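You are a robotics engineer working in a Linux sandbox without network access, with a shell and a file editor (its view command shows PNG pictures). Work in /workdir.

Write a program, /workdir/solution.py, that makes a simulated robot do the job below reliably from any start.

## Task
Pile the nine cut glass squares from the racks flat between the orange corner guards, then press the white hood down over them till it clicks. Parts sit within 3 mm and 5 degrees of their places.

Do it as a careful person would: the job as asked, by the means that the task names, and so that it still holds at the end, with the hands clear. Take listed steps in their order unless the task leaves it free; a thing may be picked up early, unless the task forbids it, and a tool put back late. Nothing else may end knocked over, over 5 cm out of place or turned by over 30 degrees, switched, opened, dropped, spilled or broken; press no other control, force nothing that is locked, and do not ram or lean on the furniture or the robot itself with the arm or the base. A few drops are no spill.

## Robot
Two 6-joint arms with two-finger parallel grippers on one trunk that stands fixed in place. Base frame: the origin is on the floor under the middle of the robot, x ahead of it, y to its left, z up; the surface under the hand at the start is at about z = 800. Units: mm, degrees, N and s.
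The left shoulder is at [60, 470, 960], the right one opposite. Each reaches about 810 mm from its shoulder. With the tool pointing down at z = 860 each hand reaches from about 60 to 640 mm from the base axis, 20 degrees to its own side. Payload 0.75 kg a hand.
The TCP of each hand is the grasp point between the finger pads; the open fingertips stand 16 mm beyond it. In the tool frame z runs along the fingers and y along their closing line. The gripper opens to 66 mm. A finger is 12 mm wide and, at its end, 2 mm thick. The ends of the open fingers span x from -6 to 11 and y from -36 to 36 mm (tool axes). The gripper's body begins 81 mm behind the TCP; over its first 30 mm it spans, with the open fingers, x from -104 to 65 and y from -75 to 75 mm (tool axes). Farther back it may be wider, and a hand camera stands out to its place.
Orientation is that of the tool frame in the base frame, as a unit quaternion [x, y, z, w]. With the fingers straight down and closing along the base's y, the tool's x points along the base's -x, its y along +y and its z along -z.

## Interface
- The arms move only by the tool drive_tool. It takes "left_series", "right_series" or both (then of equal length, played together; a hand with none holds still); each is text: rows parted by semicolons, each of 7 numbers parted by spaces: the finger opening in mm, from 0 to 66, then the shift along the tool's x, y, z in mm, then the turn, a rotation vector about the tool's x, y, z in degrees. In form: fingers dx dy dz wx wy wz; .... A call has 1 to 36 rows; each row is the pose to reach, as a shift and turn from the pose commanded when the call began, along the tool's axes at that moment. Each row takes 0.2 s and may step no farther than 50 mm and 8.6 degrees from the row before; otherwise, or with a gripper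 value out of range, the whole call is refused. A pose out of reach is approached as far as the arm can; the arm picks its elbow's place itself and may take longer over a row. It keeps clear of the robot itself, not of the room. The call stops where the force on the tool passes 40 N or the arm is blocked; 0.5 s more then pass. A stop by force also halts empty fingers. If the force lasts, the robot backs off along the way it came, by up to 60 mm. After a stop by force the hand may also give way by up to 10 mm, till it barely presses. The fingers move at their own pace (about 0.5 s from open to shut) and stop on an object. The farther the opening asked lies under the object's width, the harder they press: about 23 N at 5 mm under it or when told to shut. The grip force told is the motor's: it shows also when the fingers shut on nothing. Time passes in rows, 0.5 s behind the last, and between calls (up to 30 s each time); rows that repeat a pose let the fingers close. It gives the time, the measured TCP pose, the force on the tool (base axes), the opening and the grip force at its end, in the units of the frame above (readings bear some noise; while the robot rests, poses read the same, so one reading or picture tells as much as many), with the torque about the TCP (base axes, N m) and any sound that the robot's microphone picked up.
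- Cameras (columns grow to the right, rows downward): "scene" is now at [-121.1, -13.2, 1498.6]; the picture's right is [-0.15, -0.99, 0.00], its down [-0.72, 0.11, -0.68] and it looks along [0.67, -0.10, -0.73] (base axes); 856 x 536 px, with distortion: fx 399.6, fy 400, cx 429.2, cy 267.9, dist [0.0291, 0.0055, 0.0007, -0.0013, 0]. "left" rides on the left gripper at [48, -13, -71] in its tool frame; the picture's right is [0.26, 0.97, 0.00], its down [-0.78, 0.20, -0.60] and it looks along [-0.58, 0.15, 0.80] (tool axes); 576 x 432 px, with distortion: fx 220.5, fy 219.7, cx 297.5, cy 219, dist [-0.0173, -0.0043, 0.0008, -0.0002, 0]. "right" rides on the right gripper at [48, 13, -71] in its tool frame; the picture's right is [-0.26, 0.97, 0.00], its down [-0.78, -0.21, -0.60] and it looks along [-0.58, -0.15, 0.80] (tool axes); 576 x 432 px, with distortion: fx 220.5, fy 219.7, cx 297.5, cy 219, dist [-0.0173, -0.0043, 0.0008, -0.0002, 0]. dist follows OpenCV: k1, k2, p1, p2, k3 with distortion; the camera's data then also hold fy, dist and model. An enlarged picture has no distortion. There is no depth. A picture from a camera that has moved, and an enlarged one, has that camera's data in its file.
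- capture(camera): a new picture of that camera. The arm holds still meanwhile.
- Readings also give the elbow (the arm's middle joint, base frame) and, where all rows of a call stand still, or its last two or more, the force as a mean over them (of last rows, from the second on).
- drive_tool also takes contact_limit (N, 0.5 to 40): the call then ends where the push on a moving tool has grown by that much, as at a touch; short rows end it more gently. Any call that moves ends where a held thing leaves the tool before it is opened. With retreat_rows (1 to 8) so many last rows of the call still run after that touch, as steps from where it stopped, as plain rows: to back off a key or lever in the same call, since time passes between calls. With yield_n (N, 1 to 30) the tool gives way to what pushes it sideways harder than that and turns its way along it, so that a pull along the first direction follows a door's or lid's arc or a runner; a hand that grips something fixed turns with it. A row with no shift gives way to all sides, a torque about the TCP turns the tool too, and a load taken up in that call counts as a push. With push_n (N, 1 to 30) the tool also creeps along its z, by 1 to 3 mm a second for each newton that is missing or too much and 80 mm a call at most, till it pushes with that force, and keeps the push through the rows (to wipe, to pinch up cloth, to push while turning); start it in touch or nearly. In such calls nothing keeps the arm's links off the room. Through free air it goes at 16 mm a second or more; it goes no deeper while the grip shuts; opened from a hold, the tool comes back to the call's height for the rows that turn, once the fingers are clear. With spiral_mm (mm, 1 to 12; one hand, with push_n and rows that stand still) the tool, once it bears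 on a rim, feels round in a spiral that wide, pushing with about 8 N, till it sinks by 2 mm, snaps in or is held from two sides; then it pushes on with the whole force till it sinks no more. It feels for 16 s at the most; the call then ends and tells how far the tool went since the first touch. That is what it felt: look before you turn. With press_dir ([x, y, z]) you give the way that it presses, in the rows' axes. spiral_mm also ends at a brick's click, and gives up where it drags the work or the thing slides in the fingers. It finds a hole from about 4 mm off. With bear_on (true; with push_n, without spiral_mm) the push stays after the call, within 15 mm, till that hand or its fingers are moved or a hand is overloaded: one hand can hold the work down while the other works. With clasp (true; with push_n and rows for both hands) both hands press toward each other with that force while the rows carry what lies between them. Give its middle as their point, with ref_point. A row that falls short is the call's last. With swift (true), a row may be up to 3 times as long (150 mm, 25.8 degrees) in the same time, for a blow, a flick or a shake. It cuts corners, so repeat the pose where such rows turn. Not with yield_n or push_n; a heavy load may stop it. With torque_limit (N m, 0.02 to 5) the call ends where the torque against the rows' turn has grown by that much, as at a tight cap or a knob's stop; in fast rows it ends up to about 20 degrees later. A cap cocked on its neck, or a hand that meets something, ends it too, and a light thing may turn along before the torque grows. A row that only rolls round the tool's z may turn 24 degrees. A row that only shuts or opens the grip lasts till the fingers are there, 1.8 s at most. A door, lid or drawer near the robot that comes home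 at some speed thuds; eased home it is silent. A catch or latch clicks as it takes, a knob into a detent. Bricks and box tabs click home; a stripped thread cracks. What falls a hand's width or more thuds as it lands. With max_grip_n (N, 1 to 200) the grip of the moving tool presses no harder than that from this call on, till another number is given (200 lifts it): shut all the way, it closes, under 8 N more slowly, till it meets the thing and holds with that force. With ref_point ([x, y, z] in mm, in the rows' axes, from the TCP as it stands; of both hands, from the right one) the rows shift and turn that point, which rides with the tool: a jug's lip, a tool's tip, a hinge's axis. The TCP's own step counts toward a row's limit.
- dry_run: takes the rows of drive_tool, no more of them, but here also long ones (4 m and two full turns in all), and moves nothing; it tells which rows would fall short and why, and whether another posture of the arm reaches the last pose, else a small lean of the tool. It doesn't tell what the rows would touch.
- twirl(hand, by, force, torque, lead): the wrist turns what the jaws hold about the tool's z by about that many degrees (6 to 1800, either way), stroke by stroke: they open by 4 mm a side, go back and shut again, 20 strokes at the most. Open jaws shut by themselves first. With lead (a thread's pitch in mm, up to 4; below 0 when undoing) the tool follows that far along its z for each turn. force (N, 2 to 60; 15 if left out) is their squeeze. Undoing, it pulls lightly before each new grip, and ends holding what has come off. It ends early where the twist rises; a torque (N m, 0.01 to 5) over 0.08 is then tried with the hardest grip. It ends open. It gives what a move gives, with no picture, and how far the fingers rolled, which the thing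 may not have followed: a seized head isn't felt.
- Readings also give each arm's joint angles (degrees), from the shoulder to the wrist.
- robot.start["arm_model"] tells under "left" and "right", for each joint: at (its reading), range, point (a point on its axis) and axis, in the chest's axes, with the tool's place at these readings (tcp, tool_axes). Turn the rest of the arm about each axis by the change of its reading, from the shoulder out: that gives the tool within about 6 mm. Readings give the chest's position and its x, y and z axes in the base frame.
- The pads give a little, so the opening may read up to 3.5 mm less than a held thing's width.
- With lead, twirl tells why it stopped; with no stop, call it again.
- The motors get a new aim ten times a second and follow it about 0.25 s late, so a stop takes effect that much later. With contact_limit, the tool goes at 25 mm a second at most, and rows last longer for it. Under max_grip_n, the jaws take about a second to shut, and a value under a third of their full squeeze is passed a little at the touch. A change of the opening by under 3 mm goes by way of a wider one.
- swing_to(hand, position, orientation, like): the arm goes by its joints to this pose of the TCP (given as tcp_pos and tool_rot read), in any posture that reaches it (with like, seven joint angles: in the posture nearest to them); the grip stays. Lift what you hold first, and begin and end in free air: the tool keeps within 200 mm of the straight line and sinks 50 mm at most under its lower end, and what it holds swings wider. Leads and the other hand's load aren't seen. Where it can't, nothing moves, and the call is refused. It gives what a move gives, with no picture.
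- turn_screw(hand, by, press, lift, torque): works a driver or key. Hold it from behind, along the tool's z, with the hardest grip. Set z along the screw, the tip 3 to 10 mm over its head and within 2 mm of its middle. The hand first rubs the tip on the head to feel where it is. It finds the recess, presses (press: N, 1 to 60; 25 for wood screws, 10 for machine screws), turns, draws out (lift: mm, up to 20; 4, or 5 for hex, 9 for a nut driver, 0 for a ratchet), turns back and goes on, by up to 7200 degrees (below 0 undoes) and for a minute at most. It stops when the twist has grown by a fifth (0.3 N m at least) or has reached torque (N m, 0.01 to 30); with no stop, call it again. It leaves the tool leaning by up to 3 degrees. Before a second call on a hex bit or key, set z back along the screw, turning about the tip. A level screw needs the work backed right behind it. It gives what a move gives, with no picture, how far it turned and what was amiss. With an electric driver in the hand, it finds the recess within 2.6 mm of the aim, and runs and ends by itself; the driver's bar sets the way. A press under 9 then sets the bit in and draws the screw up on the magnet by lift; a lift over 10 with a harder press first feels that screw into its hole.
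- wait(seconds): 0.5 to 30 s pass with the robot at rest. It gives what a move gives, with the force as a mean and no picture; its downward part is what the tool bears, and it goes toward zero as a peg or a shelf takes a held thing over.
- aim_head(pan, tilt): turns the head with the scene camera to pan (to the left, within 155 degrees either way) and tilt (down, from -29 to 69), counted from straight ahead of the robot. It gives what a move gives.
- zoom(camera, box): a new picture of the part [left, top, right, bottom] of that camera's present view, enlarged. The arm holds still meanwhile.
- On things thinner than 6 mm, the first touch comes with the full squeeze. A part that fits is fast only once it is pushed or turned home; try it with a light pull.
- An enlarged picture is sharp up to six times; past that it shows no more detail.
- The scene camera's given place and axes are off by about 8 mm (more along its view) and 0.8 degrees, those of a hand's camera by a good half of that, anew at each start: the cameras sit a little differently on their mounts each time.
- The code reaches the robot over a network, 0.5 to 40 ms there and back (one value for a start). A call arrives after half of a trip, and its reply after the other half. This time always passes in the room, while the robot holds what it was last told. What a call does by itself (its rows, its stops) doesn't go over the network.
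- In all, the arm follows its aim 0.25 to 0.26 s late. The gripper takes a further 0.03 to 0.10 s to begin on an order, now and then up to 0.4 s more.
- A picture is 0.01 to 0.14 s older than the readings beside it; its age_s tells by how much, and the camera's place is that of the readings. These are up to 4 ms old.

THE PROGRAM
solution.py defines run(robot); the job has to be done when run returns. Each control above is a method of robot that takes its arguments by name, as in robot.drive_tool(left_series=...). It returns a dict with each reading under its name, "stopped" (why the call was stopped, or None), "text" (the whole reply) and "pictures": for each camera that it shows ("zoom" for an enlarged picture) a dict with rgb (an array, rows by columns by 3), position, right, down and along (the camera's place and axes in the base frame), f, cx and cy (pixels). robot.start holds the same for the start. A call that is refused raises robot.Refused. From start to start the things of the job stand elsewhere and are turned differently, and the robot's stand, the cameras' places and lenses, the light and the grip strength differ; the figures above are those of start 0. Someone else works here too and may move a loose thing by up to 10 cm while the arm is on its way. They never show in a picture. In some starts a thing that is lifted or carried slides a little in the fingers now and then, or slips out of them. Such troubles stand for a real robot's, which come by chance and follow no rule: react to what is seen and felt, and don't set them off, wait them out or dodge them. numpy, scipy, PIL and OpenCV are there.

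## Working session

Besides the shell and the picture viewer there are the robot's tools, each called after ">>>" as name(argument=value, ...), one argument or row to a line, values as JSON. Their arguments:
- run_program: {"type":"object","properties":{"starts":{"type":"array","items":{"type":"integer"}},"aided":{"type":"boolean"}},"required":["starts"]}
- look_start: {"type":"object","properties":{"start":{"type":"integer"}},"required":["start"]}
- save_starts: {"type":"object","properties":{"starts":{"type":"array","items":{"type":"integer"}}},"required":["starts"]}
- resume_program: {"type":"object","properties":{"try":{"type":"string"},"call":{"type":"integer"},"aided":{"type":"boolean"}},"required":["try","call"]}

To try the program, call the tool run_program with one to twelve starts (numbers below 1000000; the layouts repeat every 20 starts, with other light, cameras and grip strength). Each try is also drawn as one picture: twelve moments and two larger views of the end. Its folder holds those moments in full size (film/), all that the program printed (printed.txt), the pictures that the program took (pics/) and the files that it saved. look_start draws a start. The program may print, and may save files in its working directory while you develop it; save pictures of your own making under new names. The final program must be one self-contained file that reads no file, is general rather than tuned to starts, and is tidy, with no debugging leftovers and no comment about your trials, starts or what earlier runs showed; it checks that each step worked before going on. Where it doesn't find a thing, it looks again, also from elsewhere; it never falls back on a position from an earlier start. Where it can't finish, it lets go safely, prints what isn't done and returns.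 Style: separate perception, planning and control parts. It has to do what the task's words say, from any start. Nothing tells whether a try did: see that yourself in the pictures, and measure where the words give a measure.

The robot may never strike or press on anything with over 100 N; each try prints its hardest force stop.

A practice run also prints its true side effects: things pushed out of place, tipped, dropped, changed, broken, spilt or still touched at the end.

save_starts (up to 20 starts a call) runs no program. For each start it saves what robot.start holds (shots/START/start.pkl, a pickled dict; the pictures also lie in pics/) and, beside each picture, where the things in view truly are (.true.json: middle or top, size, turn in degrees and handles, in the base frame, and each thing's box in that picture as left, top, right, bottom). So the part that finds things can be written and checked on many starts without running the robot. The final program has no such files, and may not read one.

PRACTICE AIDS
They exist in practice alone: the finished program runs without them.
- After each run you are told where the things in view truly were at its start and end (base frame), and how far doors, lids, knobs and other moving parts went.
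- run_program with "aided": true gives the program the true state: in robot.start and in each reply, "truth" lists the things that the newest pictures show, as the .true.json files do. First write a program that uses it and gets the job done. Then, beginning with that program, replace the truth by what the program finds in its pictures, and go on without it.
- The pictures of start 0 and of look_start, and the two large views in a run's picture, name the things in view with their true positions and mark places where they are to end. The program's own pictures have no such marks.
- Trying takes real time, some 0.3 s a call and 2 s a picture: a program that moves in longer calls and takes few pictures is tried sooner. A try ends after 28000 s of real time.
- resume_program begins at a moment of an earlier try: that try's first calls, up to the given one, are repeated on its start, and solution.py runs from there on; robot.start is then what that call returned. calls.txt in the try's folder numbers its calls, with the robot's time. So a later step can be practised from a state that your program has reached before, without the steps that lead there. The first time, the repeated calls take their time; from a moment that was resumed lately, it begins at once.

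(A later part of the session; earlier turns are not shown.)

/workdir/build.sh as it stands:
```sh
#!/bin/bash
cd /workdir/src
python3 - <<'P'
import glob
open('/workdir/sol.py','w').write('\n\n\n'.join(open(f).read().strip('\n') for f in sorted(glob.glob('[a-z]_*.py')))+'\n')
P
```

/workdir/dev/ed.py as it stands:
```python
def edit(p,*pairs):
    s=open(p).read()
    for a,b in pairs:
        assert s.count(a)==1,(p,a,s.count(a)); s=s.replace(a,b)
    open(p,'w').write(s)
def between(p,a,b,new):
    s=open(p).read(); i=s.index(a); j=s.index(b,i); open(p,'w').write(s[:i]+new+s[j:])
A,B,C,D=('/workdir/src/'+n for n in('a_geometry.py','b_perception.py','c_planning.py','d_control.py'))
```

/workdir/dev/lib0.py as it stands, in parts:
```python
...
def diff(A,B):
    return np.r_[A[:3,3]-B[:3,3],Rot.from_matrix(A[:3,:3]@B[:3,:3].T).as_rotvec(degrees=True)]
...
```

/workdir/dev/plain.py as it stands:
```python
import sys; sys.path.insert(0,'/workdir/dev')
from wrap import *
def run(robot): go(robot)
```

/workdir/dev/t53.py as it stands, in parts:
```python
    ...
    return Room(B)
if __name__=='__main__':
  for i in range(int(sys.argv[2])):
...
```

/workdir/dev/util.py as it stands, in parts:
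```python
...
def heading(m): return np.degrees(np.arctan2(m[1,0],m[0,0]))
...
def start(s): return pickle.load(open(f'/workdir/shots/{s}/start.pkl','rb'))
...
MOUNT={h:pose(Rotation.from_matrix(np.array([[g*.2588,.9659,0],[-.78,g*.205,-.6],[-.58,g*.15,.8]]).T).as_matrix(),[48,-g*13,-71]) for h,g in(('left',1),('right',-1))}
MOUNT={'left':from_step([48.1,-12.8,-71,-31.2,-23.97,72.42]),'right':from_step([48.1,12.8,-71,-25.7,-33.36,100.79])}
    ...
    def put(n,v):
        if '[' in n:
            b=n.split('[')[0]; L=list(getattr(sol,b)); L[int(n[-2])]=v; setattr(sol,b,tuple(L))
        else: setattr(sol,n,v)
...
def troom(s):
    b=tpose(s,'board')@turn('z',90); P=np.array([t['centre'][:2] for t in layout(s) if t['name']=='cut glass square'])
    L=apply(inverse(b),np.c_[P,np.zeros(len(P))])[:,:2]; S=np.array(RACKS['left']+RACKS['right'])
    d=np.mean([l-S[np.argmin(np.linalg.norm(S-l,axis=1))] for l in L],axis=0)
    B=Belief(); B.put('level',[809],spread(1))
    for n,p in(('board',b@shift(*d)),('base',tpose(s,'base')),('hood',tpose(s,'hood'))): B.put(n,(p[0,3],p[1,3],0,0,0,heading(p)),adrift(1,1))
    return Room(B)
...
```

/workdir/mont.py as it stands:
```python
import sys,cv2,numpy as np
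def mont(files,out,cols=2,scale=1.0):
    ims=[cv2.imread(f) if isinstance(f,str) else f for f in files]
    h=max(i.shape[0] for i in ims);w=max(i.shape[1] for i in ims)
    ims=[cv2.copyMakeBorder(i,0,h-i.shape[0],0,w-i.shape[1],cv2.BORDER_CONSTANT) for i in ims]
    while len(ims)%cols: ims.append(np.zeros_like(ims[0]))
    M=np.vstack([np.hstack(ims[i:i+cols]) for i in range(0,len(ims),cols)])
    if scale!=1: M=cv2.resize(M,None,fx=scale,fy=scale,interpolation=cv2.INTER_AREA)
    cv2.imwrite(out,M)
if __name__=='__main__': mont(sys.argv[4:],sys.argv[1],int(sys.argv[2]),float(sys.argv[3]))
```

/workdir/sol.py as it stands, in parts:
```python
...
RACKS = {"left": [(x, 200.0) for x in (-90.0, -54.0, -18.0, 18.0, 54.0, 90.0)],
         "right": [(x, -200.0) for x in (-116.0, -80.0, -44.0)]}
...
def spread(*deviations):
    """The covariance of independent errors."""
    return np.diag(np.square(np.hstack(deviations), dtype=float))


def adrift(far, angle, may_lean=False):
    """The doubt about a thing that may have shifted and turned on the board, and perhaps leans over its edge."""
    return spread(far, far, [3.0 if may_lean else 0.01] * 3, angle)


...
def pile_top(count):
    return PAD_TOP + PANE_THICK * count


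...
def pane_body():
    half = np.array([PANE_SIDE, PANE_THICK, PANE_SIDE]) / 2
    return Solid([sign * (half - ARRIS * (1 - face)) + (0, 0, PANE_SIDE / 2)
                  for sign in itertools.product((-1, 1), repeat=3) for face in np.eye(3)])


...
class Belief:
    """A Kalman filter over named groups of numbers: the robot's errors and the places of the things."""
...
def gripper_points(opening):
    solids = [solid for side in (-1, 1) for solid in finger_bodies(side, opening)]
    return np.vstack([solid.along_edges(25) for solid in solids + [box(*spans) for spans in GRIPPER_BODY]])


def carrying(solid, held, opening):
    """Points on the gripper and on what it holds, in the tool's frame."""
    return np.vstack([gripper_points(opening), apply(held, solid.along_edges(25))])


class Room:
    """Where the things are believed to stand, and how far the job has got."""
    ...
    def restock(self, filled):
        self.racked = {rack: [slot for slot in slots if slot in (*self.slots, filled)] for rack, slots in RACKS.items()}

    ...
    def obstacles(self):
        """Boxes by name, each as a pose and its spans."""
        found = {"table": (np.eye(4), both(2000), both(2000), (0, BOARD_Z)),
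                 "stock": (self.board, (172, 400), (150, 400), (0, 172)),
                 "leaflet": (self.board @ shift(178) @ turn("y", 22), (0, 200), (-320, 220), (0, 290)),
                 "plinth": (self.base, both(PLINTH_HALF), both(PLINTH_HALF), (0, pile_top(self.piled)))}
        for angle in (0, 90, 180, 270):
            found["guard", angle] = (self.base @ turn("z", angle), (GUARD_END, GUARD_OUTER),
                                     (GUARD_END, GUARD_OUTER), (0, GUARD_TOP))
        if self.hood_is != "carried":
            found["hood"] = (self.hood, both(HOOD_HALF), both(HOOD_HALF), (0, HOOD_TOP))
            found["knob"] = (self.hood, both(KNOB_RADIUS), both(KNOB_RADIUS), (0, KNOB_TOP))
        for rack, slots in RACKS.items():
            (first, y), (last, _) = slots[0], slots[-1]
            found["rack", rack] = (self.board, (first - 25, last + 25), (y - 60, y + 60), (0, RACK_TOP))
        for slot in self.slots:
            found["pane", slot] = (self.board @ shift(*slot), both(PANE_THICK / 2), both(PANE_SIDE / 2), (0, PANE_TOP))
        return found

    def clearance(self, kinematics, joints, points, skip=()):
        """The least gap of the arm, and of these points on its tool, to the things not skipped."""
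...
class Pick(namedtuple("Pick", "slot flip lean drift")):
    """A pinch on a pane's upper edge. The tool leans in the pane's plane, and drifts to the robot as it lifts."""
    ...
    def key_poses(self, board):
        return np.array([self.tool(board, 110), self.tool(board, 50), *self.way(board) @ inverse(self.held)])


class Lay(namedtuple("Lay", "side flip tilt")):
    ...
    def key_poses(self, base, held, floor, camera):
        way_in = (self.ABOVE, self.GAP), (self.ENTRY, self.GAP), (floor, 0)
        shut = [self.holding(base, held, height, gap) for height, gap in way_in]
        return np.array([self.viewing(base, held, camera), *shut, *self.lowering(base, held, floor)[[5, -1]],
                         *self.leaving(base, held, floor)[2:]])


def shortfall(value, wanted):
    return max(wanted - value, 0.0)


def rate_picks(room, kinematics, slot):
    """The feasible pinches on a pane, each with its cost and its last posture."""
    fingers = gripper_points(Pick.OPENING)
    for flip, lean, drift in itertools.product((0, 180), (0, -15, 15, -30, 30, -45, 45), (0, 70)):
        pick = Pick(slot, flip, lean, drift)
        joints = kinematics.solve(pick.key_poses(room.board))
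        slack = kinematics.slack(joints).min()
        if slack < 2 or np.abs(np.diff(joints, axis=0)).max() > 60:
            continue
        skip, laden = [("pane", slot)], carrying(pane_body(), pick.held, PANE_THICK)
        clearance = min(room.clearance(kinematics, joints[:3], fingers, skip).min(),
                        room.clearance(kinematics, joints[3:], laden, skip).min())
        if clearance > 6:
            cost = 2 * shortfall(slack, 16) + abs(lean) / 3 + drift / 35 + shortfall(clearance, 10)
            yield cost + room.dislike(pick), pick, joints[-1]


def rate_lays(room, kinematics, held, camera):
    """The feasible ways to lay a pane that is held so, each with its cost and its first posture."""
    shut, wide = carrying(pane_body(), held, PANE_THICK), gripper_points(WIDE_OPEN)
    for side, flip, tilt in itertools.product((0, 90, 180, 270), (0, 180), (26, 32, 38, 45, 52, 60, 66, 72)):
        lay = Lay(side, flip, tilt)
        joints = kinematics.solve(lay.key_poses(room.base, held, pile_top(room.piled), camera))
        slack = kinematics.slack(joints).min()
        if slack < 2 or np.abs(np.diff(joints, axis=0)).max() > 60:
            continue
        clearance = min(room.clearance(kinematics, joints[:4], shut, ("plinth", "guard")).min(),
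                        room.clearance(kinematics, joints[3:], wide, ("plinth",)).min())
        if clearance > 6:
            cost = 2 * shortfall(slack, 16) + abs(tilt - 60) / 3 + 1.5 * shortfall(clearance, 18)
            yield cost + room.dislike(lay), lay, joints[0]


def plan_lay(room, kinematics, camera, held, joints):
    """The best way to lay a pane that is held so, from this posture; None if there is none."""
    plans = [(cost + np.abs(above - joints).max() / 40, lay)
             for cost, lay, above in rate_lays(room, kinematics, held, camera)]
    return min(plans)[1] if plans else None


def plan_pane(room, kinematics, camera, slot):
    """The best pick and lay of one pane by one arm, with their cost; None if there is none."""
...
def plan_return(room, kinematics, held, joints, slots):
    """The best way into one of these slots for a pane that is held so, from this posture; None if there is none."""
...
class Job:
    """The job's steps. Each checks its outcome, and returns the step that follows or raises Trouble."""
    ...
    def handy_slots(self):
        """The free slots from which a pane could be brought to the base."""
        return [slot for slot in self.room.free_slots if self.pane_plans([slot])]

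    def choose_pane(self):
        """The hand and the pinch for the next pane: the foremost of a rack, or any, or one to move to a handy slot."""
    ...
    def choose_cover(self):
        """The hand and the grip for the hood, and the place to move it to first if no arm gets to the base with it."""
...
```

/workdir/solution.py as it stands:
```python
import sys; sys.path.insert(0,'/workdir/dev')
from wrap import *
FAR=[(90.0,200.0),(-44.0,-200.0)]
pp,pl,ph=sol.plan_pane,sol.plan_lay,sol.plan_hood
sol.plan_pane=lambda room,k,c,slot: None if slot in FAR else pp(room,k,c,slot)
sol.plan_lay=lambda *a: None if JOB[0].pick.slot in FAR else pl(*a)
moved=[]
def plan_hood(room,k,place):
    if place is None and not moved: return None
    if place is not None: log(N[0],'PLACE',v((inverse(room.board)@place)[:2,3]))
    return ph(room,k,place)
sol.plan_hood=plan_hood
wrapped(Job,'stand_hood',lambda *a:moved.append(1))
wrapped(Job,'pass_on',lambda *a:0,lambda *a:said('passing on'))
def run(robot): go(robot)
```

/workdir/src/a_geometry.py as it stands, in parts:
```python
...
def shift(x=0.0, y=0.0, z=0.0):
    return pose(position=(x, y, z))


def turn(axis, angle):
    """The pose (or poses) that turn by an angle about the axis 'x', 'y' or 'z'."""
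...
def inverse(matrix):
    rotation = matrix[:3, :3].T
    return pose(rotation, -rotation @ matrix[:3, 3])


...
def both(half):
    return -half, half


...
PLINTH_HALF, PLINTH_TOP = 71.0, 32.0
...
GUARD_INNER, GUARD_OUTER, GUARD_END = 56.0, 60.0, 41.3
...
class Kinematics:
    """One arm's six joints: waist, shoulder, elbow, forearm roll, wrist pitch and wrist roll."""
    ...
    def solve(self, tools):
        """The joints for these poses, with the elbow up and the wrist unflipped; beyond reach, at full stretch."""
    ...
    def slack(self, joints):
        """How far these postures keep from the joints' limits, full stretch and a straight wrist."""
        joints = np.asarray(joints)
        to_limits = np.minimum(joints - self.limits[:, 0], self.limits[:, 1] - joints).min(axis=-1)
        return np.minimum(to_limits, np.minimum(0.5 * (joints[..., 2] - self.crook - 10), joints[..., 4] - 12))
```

```bash
cd /workdir && awk '$1>=345 && $1<=400' runs/045_start614/log.txt | cut -c1-150 | head -60; grep -h "COVER\|PLACE" runs/045_start6{05,12,09}/log.txt | cut -c1-100
```

```text
345 contact move, off [2.7 0.4 2.8] 0.6 deg op 64.9 0.1
346 contact move, off [1.2 0.0 1.6] 0.6 deg op 65.6 0.1
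349 base [-0.1 0.1 -0.2 0.0 0.2 0.1] sup 0.96/269 z2 1 prior [1.7 1.6 0.8 0.3 0.3 0.7] 0.4s
349 pile [-1.0 -1.7 -0.1 -0.1 -0.8 0.3] sup 1.00/166 z2 10 prior [0.8 0.8 3.0 0.4 0.4 0.7] 0.3s
349 pile [-0.5 -1.8 -0.7 -0.2 -1.0 0.2] sup 1.00/165 z2 6 prior [0.8 0.8 3.0 2.5 2.5 0.7] 0.3s
350 hood [-0.1 -0.0 0.1 -0.1 0.1 -0.0] sup 0.96/653 z2 0 prior [0.7 0.6 1.0 0.3 0.3 0.3] 0.3s
350 PLACE [72.0 -200.0]
350 COVER None
350 PLACE [72.0 -200.0]
350 COVER (np.float64(0.5627743348065234), Cover(yaw=240, tilt=0, side=0))
353 hood [-0.8 -3.3 -2.9 -0.2 0.0 -0.0] sup 1.00/149 z2 6 prior [1.6 2.2 1.5 0.6 0.5 0.3] 0.4s
354 settle 1 moves, miss 0.6
355 hood [0.0 0.2 0.1 -0.0 0.0 -0.0] sup 0.11/165 z2 0 prior [0.8 0.8 1.1 0.5 0.4 0.3] 0.2s
357 hood [-0.3 0.6 0.2 -0.0 0.0 0.0] sup 0.26/160 z2 1 prior [0.9 0.9 1.1 0.5 0.4 0.3] 0.2s
357 SAID Setback: the hood is not where it was.
358 grip 66.0 65.9
362 hood [-1.6 2.9 -6.3 -0.5 2.6 -0.2] sup 0.48/439 z2 14 prior [2.0 2.0 3.0 1.0 1.0 1.0] 0.7s
365 base [-0.0 -0.0 0.1 0.0 0.1 -0.0] sup 0.93/170 z2 0 prior [20.1 20.0 0.8 0.3 0.3 3.0] 0.9s
366 hood [-1.8 0.7 2.2 0.0 -0.0 0.0] sup 0.84/462 z2 1 prior [20.1 20.1 3.1 3.0 3.0 3.0] 0.9s
366 stock 9 []
367 base [0.1 -0.1 -0.2 0.1 0.2 -0.0] sup 0.96/269 z2 0 prior [1.7 1.7 0.7 0.3 0.3 0.8] 0.4s
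367 pile [-0.9 -1.6 -0.2 -0.1 -0.8 0.3] sup 1.00/166 z2 10 prior [0.8 0.8 3.0 0.4 0.4 0.7] 0.3s
367 pile [-0.5 -1.7 -0.7 -0.3 -1.0 0.2] sup 1.00/166 z2 5 prior [0.8 0.8 3.0 2.5 2.5 0.7] 0.3s
368 hood [-0.1 -0.1 0.2 -0.1 -0.0 -0.0] sup 0.85/654 z2 0 prior [1.0 0.8 1.2 0.4 0.4 0.3] 0.2s
368 PLACE [72.0 -200.0]
368 COVER None
368 PLACE [72.0 -200.0]
368 COVER (np.float64(0.5615958063182049), Cover(yaw=180, tilt=0, side=0))
371 hood [0.8 1.0 -1.3 0.1 0.2 0.1] sup 1.00/150 z2 1 prior [3.1 3.1 3.1 0.6 0.7 0.5] 0.2s
372 settle 1 moves, miss 1.7
373 hood [-0.6 -0.4 -0.3 0.1 0.2 -0.0] sup 1.00/157 z2 1 prior [0.8 0.8 1.1 0.5 0.4 0.3] 0.2s
374 settle 1 moves, miss 0.7
375 grip 0 28.2
377 hood [-0.4 0.7 -0.3 0.5 0.1 0.1] sup 1.00/153 z2 0 prior [2.0 2.0 2.0 2.0 2.0 2.0] 0.2s
377 hood [-0.4 0.7 -0.3 0.5 0.1 0.1] sup 1.00/153 z2 0 prior [4.0 4.0 7.0 2.0 2.0 4.0] 0.4s
377 hood [-0.5 0.7 -0.3 0.5 0.1 0.1] sup 1.00/153 z2 0 prior [9.0 9.0 6.0 9.0 9.0 12.0] 0.8s
377 held change [-0.5 0.9 -0.3 0.5 0.1 0.1] in base [96.0 -162.0 130.6]
377 SAID passing on
378 settle 0 moves, miss 1.6
379 contact move, off [-0.2 0.1 2.0] 0.2 deg op 28.2 24.2
380 grip 66.0 66.2
381 contact move, off [0.5 -0.2 -0.3] 0.5 deg op 66.2 0.1
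382 contact move, off [0.5 0.0 -0.1] 0.2 deg op 66.2 0.1
383 grip 66.0 66.2
386 grip 66.0 66.2
389 hood [-1.9 -7.6 -5.9 -0.9 3.1 -0.7] sup 0.48/552 z2 30 prior [2.0 2.0 3.0 1.0 1.0 1.0] 0.7s
392 base [0.0 -0.0 0.0 0.0 0.1 -0.1] sup 0.92/170 z2 0 prior [20.1 20.0 0.7 0.3 0.3 3.0] 1.0s
393 hood [-2.1 0.7 2.4 0.0 -0.1 0.0] sup 0.97/449 z2 1 prior [20.1 20.1 3.1 3.0 3.0 3.0] 1.3s
393 stock 9 []
394 base [-0.0 -0.0 0.0 -0.0 0.2 0.1] sup 0.96/269 z2 0 prior [1.7 1.7 0.7 0.3 0.3 0.8] 0.2s
394 pile [-1.0 -1.7 -0.2 -0.0 -0.8 0.2] sup 1.00/166 z2 10 prior [0.8 0.8 3.0 0.4 0.4 0.7] 0.3s
394 pile [-0.5 -1.7 -0.8 -0.2 -1.0 0.2] sup 1.00/166 z2 5 prior [0.8 0.8 3.0 2.5 2.5 0.7] 0.3s
395 hood [-0.1 -0.0 0.0 0.0 0.0 -0.0] sup 0.94/646 z2 0 prior [1.0 0.8 1.2 0.4 0.4 0.3] 0.2s
395 COVER None
395 COVER (np.float64(4.8854998497708415), Cover(yaw=270, tilt=0, side=0))
398 base [-0.9 -2.3 3.0 0.4 0.1 -0.1] sup 0.95/111 z2 4 prior [3.2 2.9 3.3 0.6 0.5 0.6] 0.2s
400 hood [-0.0 0.4 -2.0 0.2 0.1 0.0] sup 1.00/149 z2 3 prior [1.2 1.2 1.3 0.4 0.4 0.4] 0.2s
361 PLACE [72.0 -160.0]
361 COVER None
361 PLACE [72.0 -160.0]
361 COVER (np.float64(25.59306572870214), Cover(yaw=240, tilt=50, side=0))
388 COVER None
388 COVER (np.float64(63.091132919874724), Cover(yaw=195, tilt=60, side=0))
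370 PLACE [72.0 -180.0]
370 COVER (np.float64(63.70302479655627), Cover(yaw=150, tilt=60, side=0))
370 PLACE [72.0 -180.0]
370 COVER (np.float64(20.5188942785619), Cover(yaw=30, tilt=-40, side=0))
396 COVER (np.float64(53.99542154756215), Cover(yaw=150, tilt=60, side=90))
396 COVER (np.float64(57.553217606628905), Cover(yaw=270, tilt=65, side=0))
369 PLACE [-72.0 -60.0]
369 COVER (np.float64(39.55104573351683), Cover(yaw=165, tilt=55, side=0))
369 PLACE [-72.0 -60.0]
369 COVER (np.float64(25.279170715824726), Cover(yaw=60, tilt=-40, side=0))
396 COVER (np.float64(16.99788137047907), Cover(yaw=105, tilt=30, side=0))
396 COVER None
```

View /workdir/runs/045_start605/film.png

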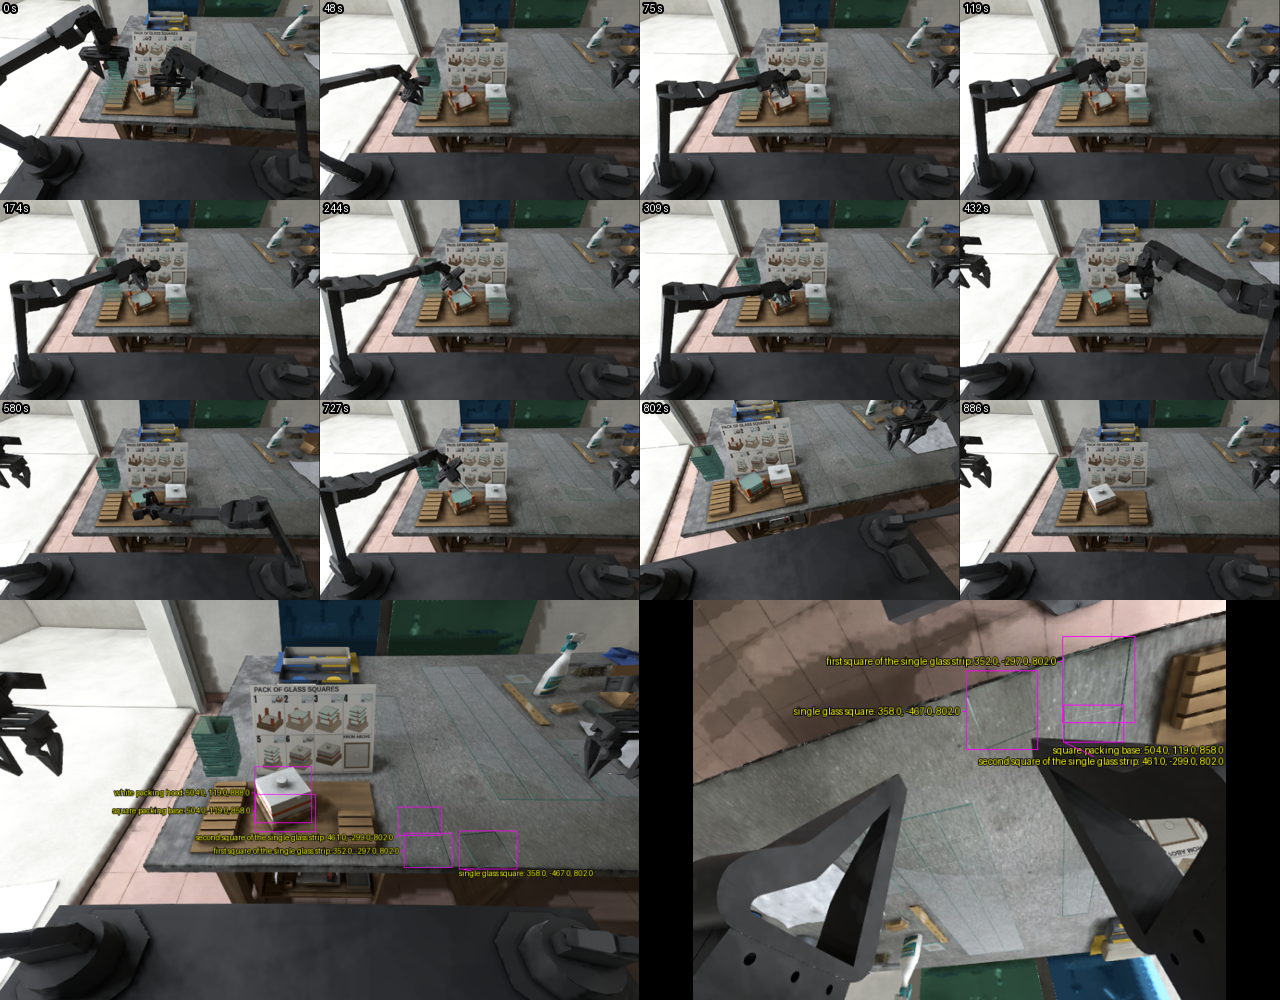

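```bash
cd /workdir && python3 mont.py pics/m.png 2 1.1 runs/045_start614/o353_hood.jpg runs/045_start614/o355_hood.jpg runs/045_start614/o357_hood.jpg runs/045_start614/o373_hood.jpg
```

```text
(no output)
```

View /workdir/pics/m.png

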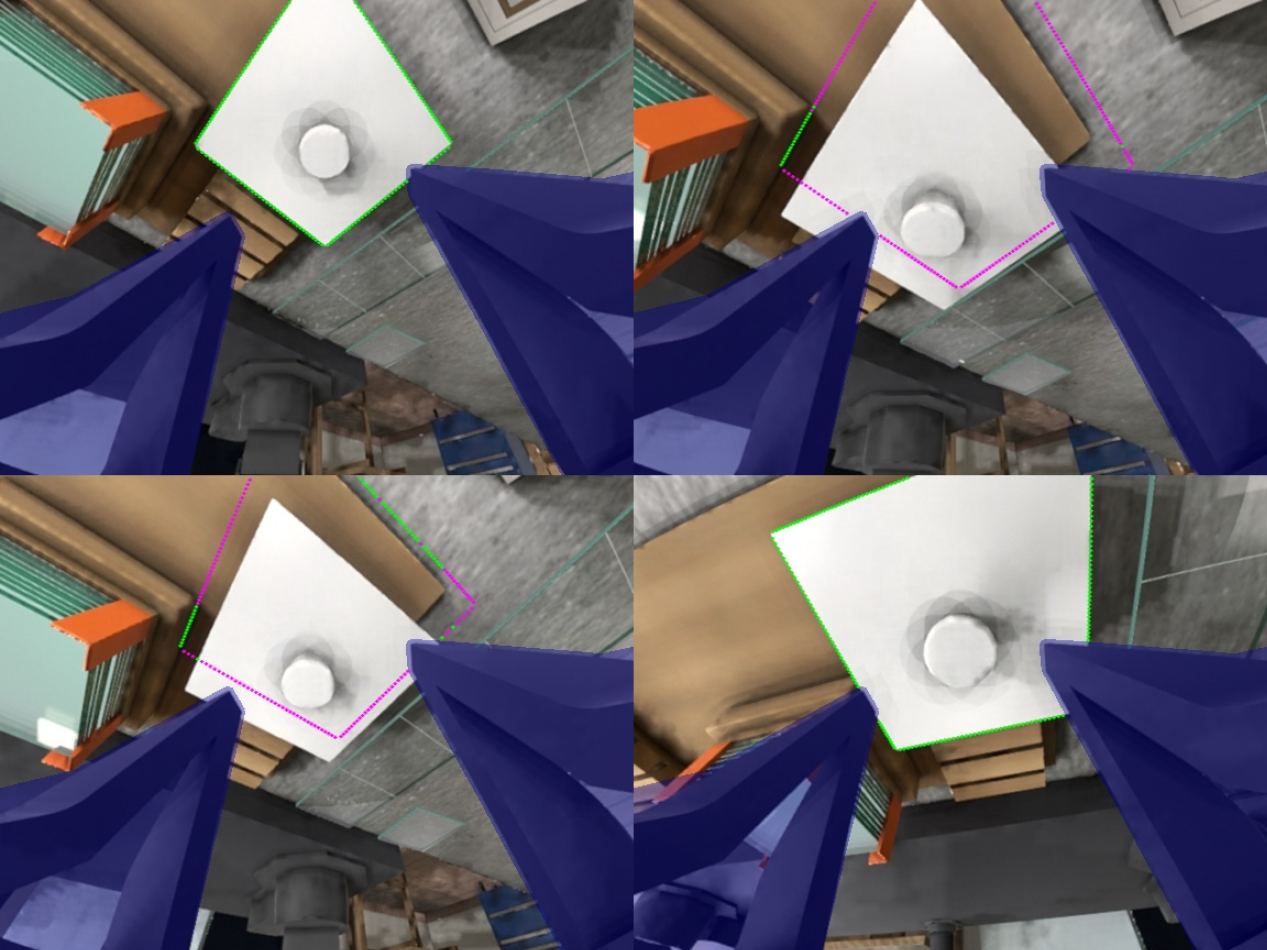

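```bash
cd /workdir/dev && export OMP_NUM_THREADS=1; cat > t54.py <<'E'
from util import *
from types import SimpleNamespace as NS
K={h:Kinematics(start(0),h) for h in RACKS}
H=[inverse(r.board)@r.hood for r in map(troom,range(20))]
def sample(rng):
  while 1:
    board=shift(rng.uniform(420,495),rng.uniform(-100,145),809)@turn('z',rng.uniform(-2,2))
    base=board@shift(rng.uniform(0,112),rng.uniform(-45,55))@turn('z',rng.uniform(-180,180)); hood=board@H[rng.integers(20)]
    if np.linalg.norm((base-hood)[:2,3])<185: continue
    return make(board,base,hood)
def make(board,base,hood):
    B=Belief(); B.put('level',[809],spread(1))
    for n,p in(('board',board),('base',base),('hood',hood)): B.put(n,(p[0,3],p[1,3],0,0,0,heading(p)),adrift(1,1))
    return Room(B)
def play(room):
    j=Job.__new__(Job); j.room=room; j.arms={h:NS(kinematics=K[h],camera=NS(mount=MOUNT[h]),hand=h) for h in RACKS}; j.arm=j.arms['left']; out=[]
    try:
        while room.slots and len(out)<16:
            hand,pick=j.choose_pane(); j.arm=j.arms[hand]
            [r for r in room.racked.values() if pick.slot in r][0].remove(pick.slot)
            q=K[hand].solve(pick.key_poses(room.board))[-1]
            if plan_lay(room,K[hand],MOUNT[hand][:3,3],pick.held,q): room.piled+=1; out.append(hand[0])
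            else: room.restock(plan_return(room,K[hand],pick.held,q,j.handy_slots()).slot); out.append(hand[0]+'>')
        for k in range(3):
            cover,hand,place=j.choose_cover()
            out.append('H%s%d'%(hand[0],cover.tilt)+('' if place is None else '>'))
            if place is None: break
            room.belief.put('hood',(*place[:2,3],0,0,0,heading(place)),adrift(1,1))
        else: out.append('FAIL loop')
    except Trouble as t: out.append('FAIL '+str(t)[17:])
    return ' '.join(out)
if __name__=='__main__':
  rng=np.random.default_rng(int(sys.argv[1]))
  for i in range(int(sys.argv[2])):
    room=sample(rng); P=[(*p[:2,3].round(),round(heading(p))) for p in(room.board,room.base,room.hood)]
    print(np.array(P).astype(int).tolist(),play(room),flush=True)
E
(timeout 570 python3 t54.py 1 200 > /tmp/mc1 2>&1 &  timeout 570 python3 t54.py 2 200 > /tmp/mc2 2>&1; wait); cat /tmp/mc1 /tmp/mc2 | wc -l; grep -h "FAIL\|>" /tmp/mc1 /tmp/mc2
```

```text
38
[[458, 84, -1], [551, 106, 102], [545, -121, 130]] l l l l l l r r r Hr-30> Hl30
[[434, 97, -1], [444, 137, 129], [506, -145, -79]] l l l r r r l l FAIL another pane to the base
[[441, -47, 1], [531, 5, -125], [521, -223, 151]] r r r l l l l l FAIL another pane to the base
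[[482, 117, 1], [509, 149, -103], [564, -107, 42]] l l l l l l l r> l l Hr-40> Hl50
[[487, 105, 0], [596, 118, 95], [549, -116, -13]] l l l l l l l r> l l Hr-40> Hl40
[[453, 97, 1], [514, 133, -33], [542, -105, 141]] l l l l l l r r r Hr-40> Hl55
```

```bash
cd /workdir/dev && export OMP_NUM_THREADS=1; cat > t55.py <<'E'
from t54 import *
from collections import Counter
for L in ([[434, 97, -1], [444, 137, 129], [506, -145, -79]],[[441, -47, 1], [531, 5, -125], [521, -223, 151]]):
    room=make(*[shift(x,y,809)@turn('z',a) for x,y,a in L]); 
    for piled in (5,7,8):
      room.piled=piled; room.racked={'left':[(90.,200.)],'right':[]}
      for h in RACKS:
        t=time.time()
        print(piled,h,'picks',Counter(p.lean for c,p,q in rate_picks(room,K[h],(90.,200.))),'lays',{l:[(round(c),*lay) for c,lay,q in sorted(rate_lays(room,K[h],Pick(0,0,l,0).held,MOUNT[h][:3,3]),key=lambda x:x[0])[:1]] for l in (0,-15,15,-30,30,-45,45)},'%.1f'%(time.time()-t))
E
python3 t55.py
```

```text
5 left picks Counter({0: 4, -15: 3, 15: 3, -30: 2, -45: 2, 30: 2, 45: 2}) lays {0: [(0, 180, 0, 60)], -15: [(0, 180, 0, 60)], 15: [(0, 180, 180, 60)], -30: [(9, 180, 180, 60)], 30: [(9, 180, 0, 60)], -45: [(22, 270, 0, 45)], 45: [(22, 180, 0, 45)]} 2.5
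5 right picks Counter() lays {0: [(9, 270, 0, 38)], -15: [(15, 270, 180, 45)], 15: [(11, 270, 180, 26)], -30: [(17, 270, 180, 45)], 30: [(18, 270, 0, 45)], -45: [(29, 0, 0, 26)], 45: [(29, 270, 0, 26)]} 1.6
7 left picks Counter({0: 4, -15: 3, 15: 3, -30: 2, -45: 2, 30: 2, 45: 2}) lays {0: [(0, 180, 0, 60)], -15: [(0, 180, 0, 60)], 15: [(0, 180, 180, 60)], -30: [(5, 180, 0, 60)], 30: [(6, 180, 0, 60)], -45: [(21, 90, 180, 72)], 45: [(21, 90, 0, 72)]} 2.5
7 right picks Counter() lays {0: [(9, 270, 0, 38)], -15: [(18, 270, 180, 45)], 15: [(11, 270, 180, 26)], -30: [(19, 270, 180, 45)], 30: [(19, 270, 0, 45)], -45: [], 45: []} 1.2
8 left picks Counter({0: 4, -15: 3, 15: 3, -30: 2, -45: 2, 30: 2, 45: 2}) lays {0: [(0, 180, 0, 60)], -15: [(0, 180, 0, 60)], 15: [(0, 180, 180, 60)], -30: [(0, 180, 0, 60)], 30: [(1, 180, 0, 60)], -45: [(14, 180, 180, 66)], 45: [(14, 180, 0, 60)]} 2.4
8 right picks Counter() lays {0: [(9, 270, 0, 38)], -15: [(18, 270, 180, 45)], 15: [(11, 270, 180, 26)], -30: [(16, 270, 180, 45)], 30: [(18, 270, 0, 45)], -45: [(31, 0, 0, 52)], 45: []} 1.4
5 left picks Counter() lays {0: [(6, 90, 0, 52)], -15: [(3, 90, 0, 52)], 15: [(5, 90, 0, 45)], -30: [(31, 90, 180, 38)], 30: [(12, 90, 0, 38)], -45: [(41, 180, 0, 45)], 45: [(39, 180, 180, 45)]} 1.5
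5 right picks Counter() lays {0: [(10, 180, 180, 52)], -15: [(5, 180, 180, 45)], 15: [(7, 180, 180, 52)], -30: [(11, 180, 0, 45)], 30: [(10, 180, 180, 45)], -45: [(22, 90, 180, 45)], 45: [(23, 180, 180, 45)]} 1.7
7 left picks Counter() lays {0: [(6, 90, 0, 52)], -15: [(3, 90, 0, 52)], 15: [(5, 90, 0, 45)], -30: [(38, 90, 180, 38)], 30: [(14, 90, 0, 38)], -45: [(29, 180, 0, 72)], 45: [(30, 180, 180, 72)]} 1.6
7 right picks Counter() lays {0: [(10, 180, 180, 52)], -15: [(5, 180, 180, 45)], 15: [(7, 180, 180, 52)], -30: [(12, 180, 0, 45)], 30: [(12, 180, 180, 45)], -45: [(28, 90, 180, 72)], 45: []} 1.3
8 left picks Counter() lays {0: [(6, 90, 0, 52)], -15: [(3, 90, 0, 52)], 15: [(5, 90, 0, 45)], -30: [(38, 90, 180, 38)], 30: [(14, 90, 0, 38)], -45: [(22, 180, 0, 72)], 45: [(25, 180, 180, 72)]} 1.4
8 right picks Counter() lays {0: [(10, 180, 180, 52)], -15: [(5, 180, 180, 45)], 15: [(7, 180, 180, 52)], -30: [(10, 180, 0, 45)], 30: [(10, 180, 180, 45)], -45: [(16, 90, 180, 60)], 45: [(36, 270, 180, 66)]} 1.7
```

```bash
cd /workdir/dev && export OMP_NUM_THREADS=1; python3 - <<'E'
from ed import *
edit(C,('''                 "plinth": (self.base, both(PLINTH_HALF), both(PLINTH_HALF), (0, pile_top(self.piled)))}
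''','''                 "plinth": (self.base, both(PLINTH_HALF), both(PLINTH_HALF), (0, PLINTH_TOP)),
                 "pile": (self.base, both(GUARD_OUTER), both(GUARD_OUTER), (0, pile_top(self.piled)))}
'''),
('''shut, ("plinth", "guard")).min(),''','''shut, ("plinth", "pile", "guard")).min(),'''),
('''wide, ("plinth",)).min())''','''wide, ("plinth", "pile")).min())'''))
E
(cd .. && ./build.sh); python3 - <<'E'
from t54 import *
for L in ([[434, 97, -1], [444, 137, 129], [506, -145, -79]],[[441, -47, 1], [531, 5, -125], [521, -223, 151]],[[489,95,0],[574,145,-171],[567,-99,-90]],[[426,-33,0],[529,17,52],[499,-274,0]],[[482,-50,0],[561,0,123],[551,-247,0]]):
    print(play(make(*[shift(x,y,809)@turn('z',a) for x,y,a in L])))
E
```

```text
l l l l l l r r r Hr65
r r r l l l l l l Hr50
l l l l l l FAIL another pane to the base
r r r l l l l l l Hr50
r r r l l l l l l Hr55
```

```bash
cd /workdir/dev && export OMP_NUM_THREADS=1; python3 - <<'E'
from t54 import *
room=make(*[shift(x,y,809)@turn('z',a) for x,y,a in [[489,95,0],[574,145,-171],[567,-99,-90]]]); room.piled=6; room.racked['left']=[]
k=K['left']; fingers=gripper_points(Pick.OPENING)
for slot in room.slots:
    for flip,lean,drift in itertools.product((0,180),(0,-15,15,-30,30,-45,45,-60,60),(0,70)):
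        p=Pick(slot,flip,lean,drift); j=k.solve(p.key_poses(room.board)); s=k.slack(j)
        if s.min()>-4:
            skip=[('pane',slot)]
            print(p,s.round(),np.abs(np.diff(j,axis=0)).max().round(),room.clearance(k,j[:3],fingers,skip).round(),room.clearance(k,j[3:],carrying(pane_body(),p.held,5),skip).round(),plan_return(room,k,p.held,j[-1],RACKS['left']))
print([(s,plan_pane(room,K['right'],MOUNT['right'][:3,3],s)) for s in room.slots])
E
```

```text
Pick(slot=(-116.0, -200.0), flip=0, lean=-45, drift=0) [28. 25. 21. 19. 15.  7.] 15.0 [64. 25.  5.] [20. 31. 52.] Pick(slot=(54.0, 200.0), flip=0, lean=0, drift=0)
Pick(slot=(-116.0, -200.0), flip=0, lean=-45, drift=70) [28. 25. 21. 19. 19. 18.] 9.0 [64. 25.  5.] [ 20.  66. 109.] Pick(slot=(-54.0, 200.0), flip=0, lean=0, drift=0)
Pick(slot=(-116.0, -200.0), flip=0, lean=-60, drift=0) [28. 24. 22. 24. 23. 19.] 12.0 [51. 17. -1.] [20. 31. 52.] Pick(slot=(-90.0, 200.0), flip=0, lean=0, drift=0)
Pick(slot=(-116.0, -200.0), flip=0, lean=-60, drift=70) [28. 24. 22. 24. 23. 25.] 13.0 [51. 17. -1.] [ 20.  66. 109.] Pick(slot=(-90.0, 200.0), flip=0, lean=0, drift=0)
Pick(slot=(-116.0, -200.0), flip=180, lean=30, drift=70) [14. 13. 10.  6.  5. -1.] 13.0 [78. 31.  7.] [ 20.  66. 109.] Pick(slot=(54.0, 200.0), flip=180, lean=0, drift=0)
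Pick(slot=(-116.0, -200.0), flip=180, lean=45, drift=0) [28. 25. 21. 19. 15.  8.] 14.0 [63. 25.  2.] [20. 31. 52.] Pick(slot=(54.0, 200.0), flip=180, lean=0, drift=0)
Pick(slot=(-116.0, -200.0), flip=180, lean=45, drift=70) [28. 25. 21. 19. 20. 18.] 9.0 [63. 25.  2.] [ 20.  66. 109.] Pick(slot=(-54.0, 200.0), flip=180, lean=0, drift=0)
Pick(slot=(-116.0, -200.0), flip=180, lean=60, drift=0) [28. 24. 21. 23. 24. 20.] 12.0 [49. 16. -1.] [20. 31. 52.] Pick(slot=(-90.0, 200.0), flip=180, lean=0, drift=0)
Pick(slot=(-116.0, -200.0), flip=180, lean=60, drift=70) [28. 24. 21. 23. 23. 24.] 13.0 [49. 16. -1.] [ 20.  66. 109.] Pick(slot=(-90.0, 200.0), flip=180, lean=0, drift=0)
Pick(slot=(-80.0, -200.0), flip=0, lean=-45, drift=70) [24. 20. 16. 13. 14. 13.] 9.0 [64. 25.  5.] [20. -2. 51.] Pick(slot=(-18.0, 200.0), flip=0, lean=0, drift=0)
Pick(slot=(-80.0, -200.0), flip=0, lean=-60, drift=0) [31. 28. 23. 22. 19. 14.] 11.0 [51. 17. -2.] [20. 31. 52.] Pick(slot=(-18.0, 200.0), flip=0, lean=0, drift=0)
Pick(slot=(-80.0, -200.0), flip=0, lean=-60, drift=70) [31. 28. 23. 22. 23. 23.] 11.0 [51. 17. -2.] [20. -2. 51.] Pick(slot=(-90.0, 200.0), flip=0, lean=0, drift=0)
Pick(slot=(-80.0, -200.0), flip=180, lean=45, drift=70) [24. 21. 16. 14. 15. 14.] 9.0 [63. 25.  2.] [20. -2. 51.] Pick(slot=(-18.0, 200.0), flip=180, lean=0, drift=0)
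Pick(slot=(-80.0, -200.0), flip=180, lean=60, drift=0) [31. 27. 23. 22. 19. 15.] 11.0 [49. 16. -2.] [20. 31. 52.] Pick(slot=(-18.0, 200.0), flip=180, lean=0, drift=0)
Pick(slot=(-80.0, -200.0), flip=180, lean=60, drift=70) [31. 27. 23. 22. 24. 24.] 11.0 [49. 16. -2.] [20. -2. 51.] Pick(slot=(-90.0, 200.0), flip=180, lean=0, drift=0)
Pick(slot=(-44.0, -200.0), flip=0, lean=-45, drift=70) [19. 14.  8.  4.  7.  7.] 12.0 [64. 25.  5.] [20. -2. 41.] Pick(slot=(54.0, 200.0), flip=0, lean=0, drift=0)
Pick(slot=(-44.0, -200.0), flip=0, lean=-60, drift=0) [28. 23. 17. 16. 12.  6.] 13.0 [51. 17. -1.] [20. 31. 52.] Pick(slot=(54.0, 200.0), flip=0, lean=0, drift=0)
Pick(slot=(-44.0, -200.0), flip=0, lean=-60, drift=70) [28. 23. 17. 16. 19. 19.] 12.0 [51. 17. -1.] [20. -2. 41.] Pick(slot=(-90.0, 200.0), flip=0, lean=0, drift=0)
Pick(slot=(-44.0, -200.0), flip=180, lean=45, drift=70) [19. 15.  9.  5.  8.  7.] 12.0 [63. 25.  2.] [20. -2. 41.] Pick(slot=(54.0, 200.0), flip=180, lean=0, drift=0)
Pick(slot=(-44.0, -200.0), flip=180, lean=60, drift=0) [29. 23. 18. 16. 13.  7.] 13.0 [49. 16. -2.] [20. 31. 52.] Pick(slot=(54.0, 200.0), flip=180, lean=0, drift=0)
Pick(slot=(-44.0, -200.0), flip=180, lean=60, drift=70) [29. 23. 18. 16. 19. 20.] 12.0 [49. 16. -2.] [20. -2. 41.] Pick(slot=(-90.0, 200.0), flip=180, lean=0, drift=0)
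[((-116.0, -200.0), None), ((-80.0, -200.0), None), ((-44.0, -200.0), None)]
```

```bash
cd /workdir/dev && export OMP_NUM_THREADS=1; grep -h PICK ../runs/0[34]*/log.txt | sed 's/np.float64//g' | awk -F'[(),]+' '{print $(NF-2)}' | sort | uniq -c; python3 - <<'E'
from ed import *
edit(C,('''        if clearance > 6:
            cost = 2 * shortfall(slack, 16) + abs(lean) / 3 + drift / 35 + shortfall(clearance, 10)
''','''        if clearance > 4:
            cost = 2 * shortfall(slack, 16) + abs(lean) / 3 + drift / 35 + 2 * shortfall(clearance, 10)
'''))
E
(cd .. && ./build.sh); cat > t56.py <<'E'
from t54 import *
import t54
pp=Job.choose_pane
def cp(j):
    h,p=pp(j); LE.append(p.lean); return h,p
Job.choose_pane=cp
for s in map(int,sys.argv[1:]):
    LE=[]; print(s,play(troom(s) if s>=0 else make(*[shift(x,y,809)@turn('z',a) for x,y,a in [[489,95,0],[574,145,-171],[567,-99,-90]]])),LE,flush=True)
E
(python3 t56.py -1 0 1 2 3 4 5 6 7 8 9 > /tmp/a & python3 t56.py 10 11 12 13 14 15 16 17 18 19 > /tmp/b; wait); cat /tmp/a /tmp/b
```

```text
    125  -15
     37  -30
      6  -45
    316  0
     41  15
     14  30
      1  45
-1 l l l l l l l> l l l Hr-40> Hl-30 [0, 0, 0, 0, 15, 15, -45, 0, -45, -45]
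0 l l l l l l r r r Hr30 [0, 0, 0, 0, 15, 15, 0, 0, 0]
1 l l l l l l r r r Hr50 [0, 0, 0, 0, -15, 15, 0, -30, -30]
2 l l l r r r l l l Hr-15 [0, 0, 0, -15, 0, 0, 15, 15, -30]
3 l l l l l l l l l Hl50 [0, 0, 0, 0, 0, 0, -30, -30, -30]
4 r r r r l l l l l Hr15 [0, 0, 0, -30, 0, 15, 0, -15, -15]
5 l l l l l l r r r Hr55 [-15, -15, -15, 0, 0, -15, 0, 0, 15]
6 l l l l l l r r r Hr15 [15, 15, 15, 15, 0, 0, 0, 0, 0]
7 r r r l l l l l l Hr30 [0, 0, 0, 15, 15, 0, 0, 0, -15]
8 l l l l l l r r r Hr15 [0, 0, 0, 0, 0, 15, -15, -15, 0]
9 l l l l l l l l l Hl50 [0, 0, 0, -15, -15, -15, -30, -30, -45]
10 l l l l l r r r l Hr15 [0, 0, 0, 15, 15, 0, 0, 0, 30]
11 l l l l l l r r r Hr40 [0, 0, 0, 0, 0, 0, 15, 15, -30]
12 l l l l l l l l l Hr65 [0, 0, 0, 0, 0, 15, -30, -30, -45]
13 l l l l l l r r r Hr30 [0, 0, 0, 0, 0, 0, 0, -15, -15]
14 l l l l l l r r r Hr0 [0, 0, 0, 0, 0, -15, 0, 0, 0]
15 l l l l l l r r r Hr40 [0, 0, 0, 0, 0, 0, 0, 0, 0]
16 l l l l l l r r r Hr-40 [0, 0, 0, 0, 0, 15, 0, 0, 0]
17 l l l l l l r r r Hr30 [0, 0, 0, 0, 0, 0, 0, 0, 0]
18 r r r l l l l l l Hr55 [-15, -15, -15, 0, 0, -15, -15, -15, -30]
19 r r r l l l l l l Hr30 [0, 0, 0, -15, -15, -15, -15, -15, -15]
```

```bash
cd /workdir && cp dev/plain.py solution.py
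```

```text
(no output)
```

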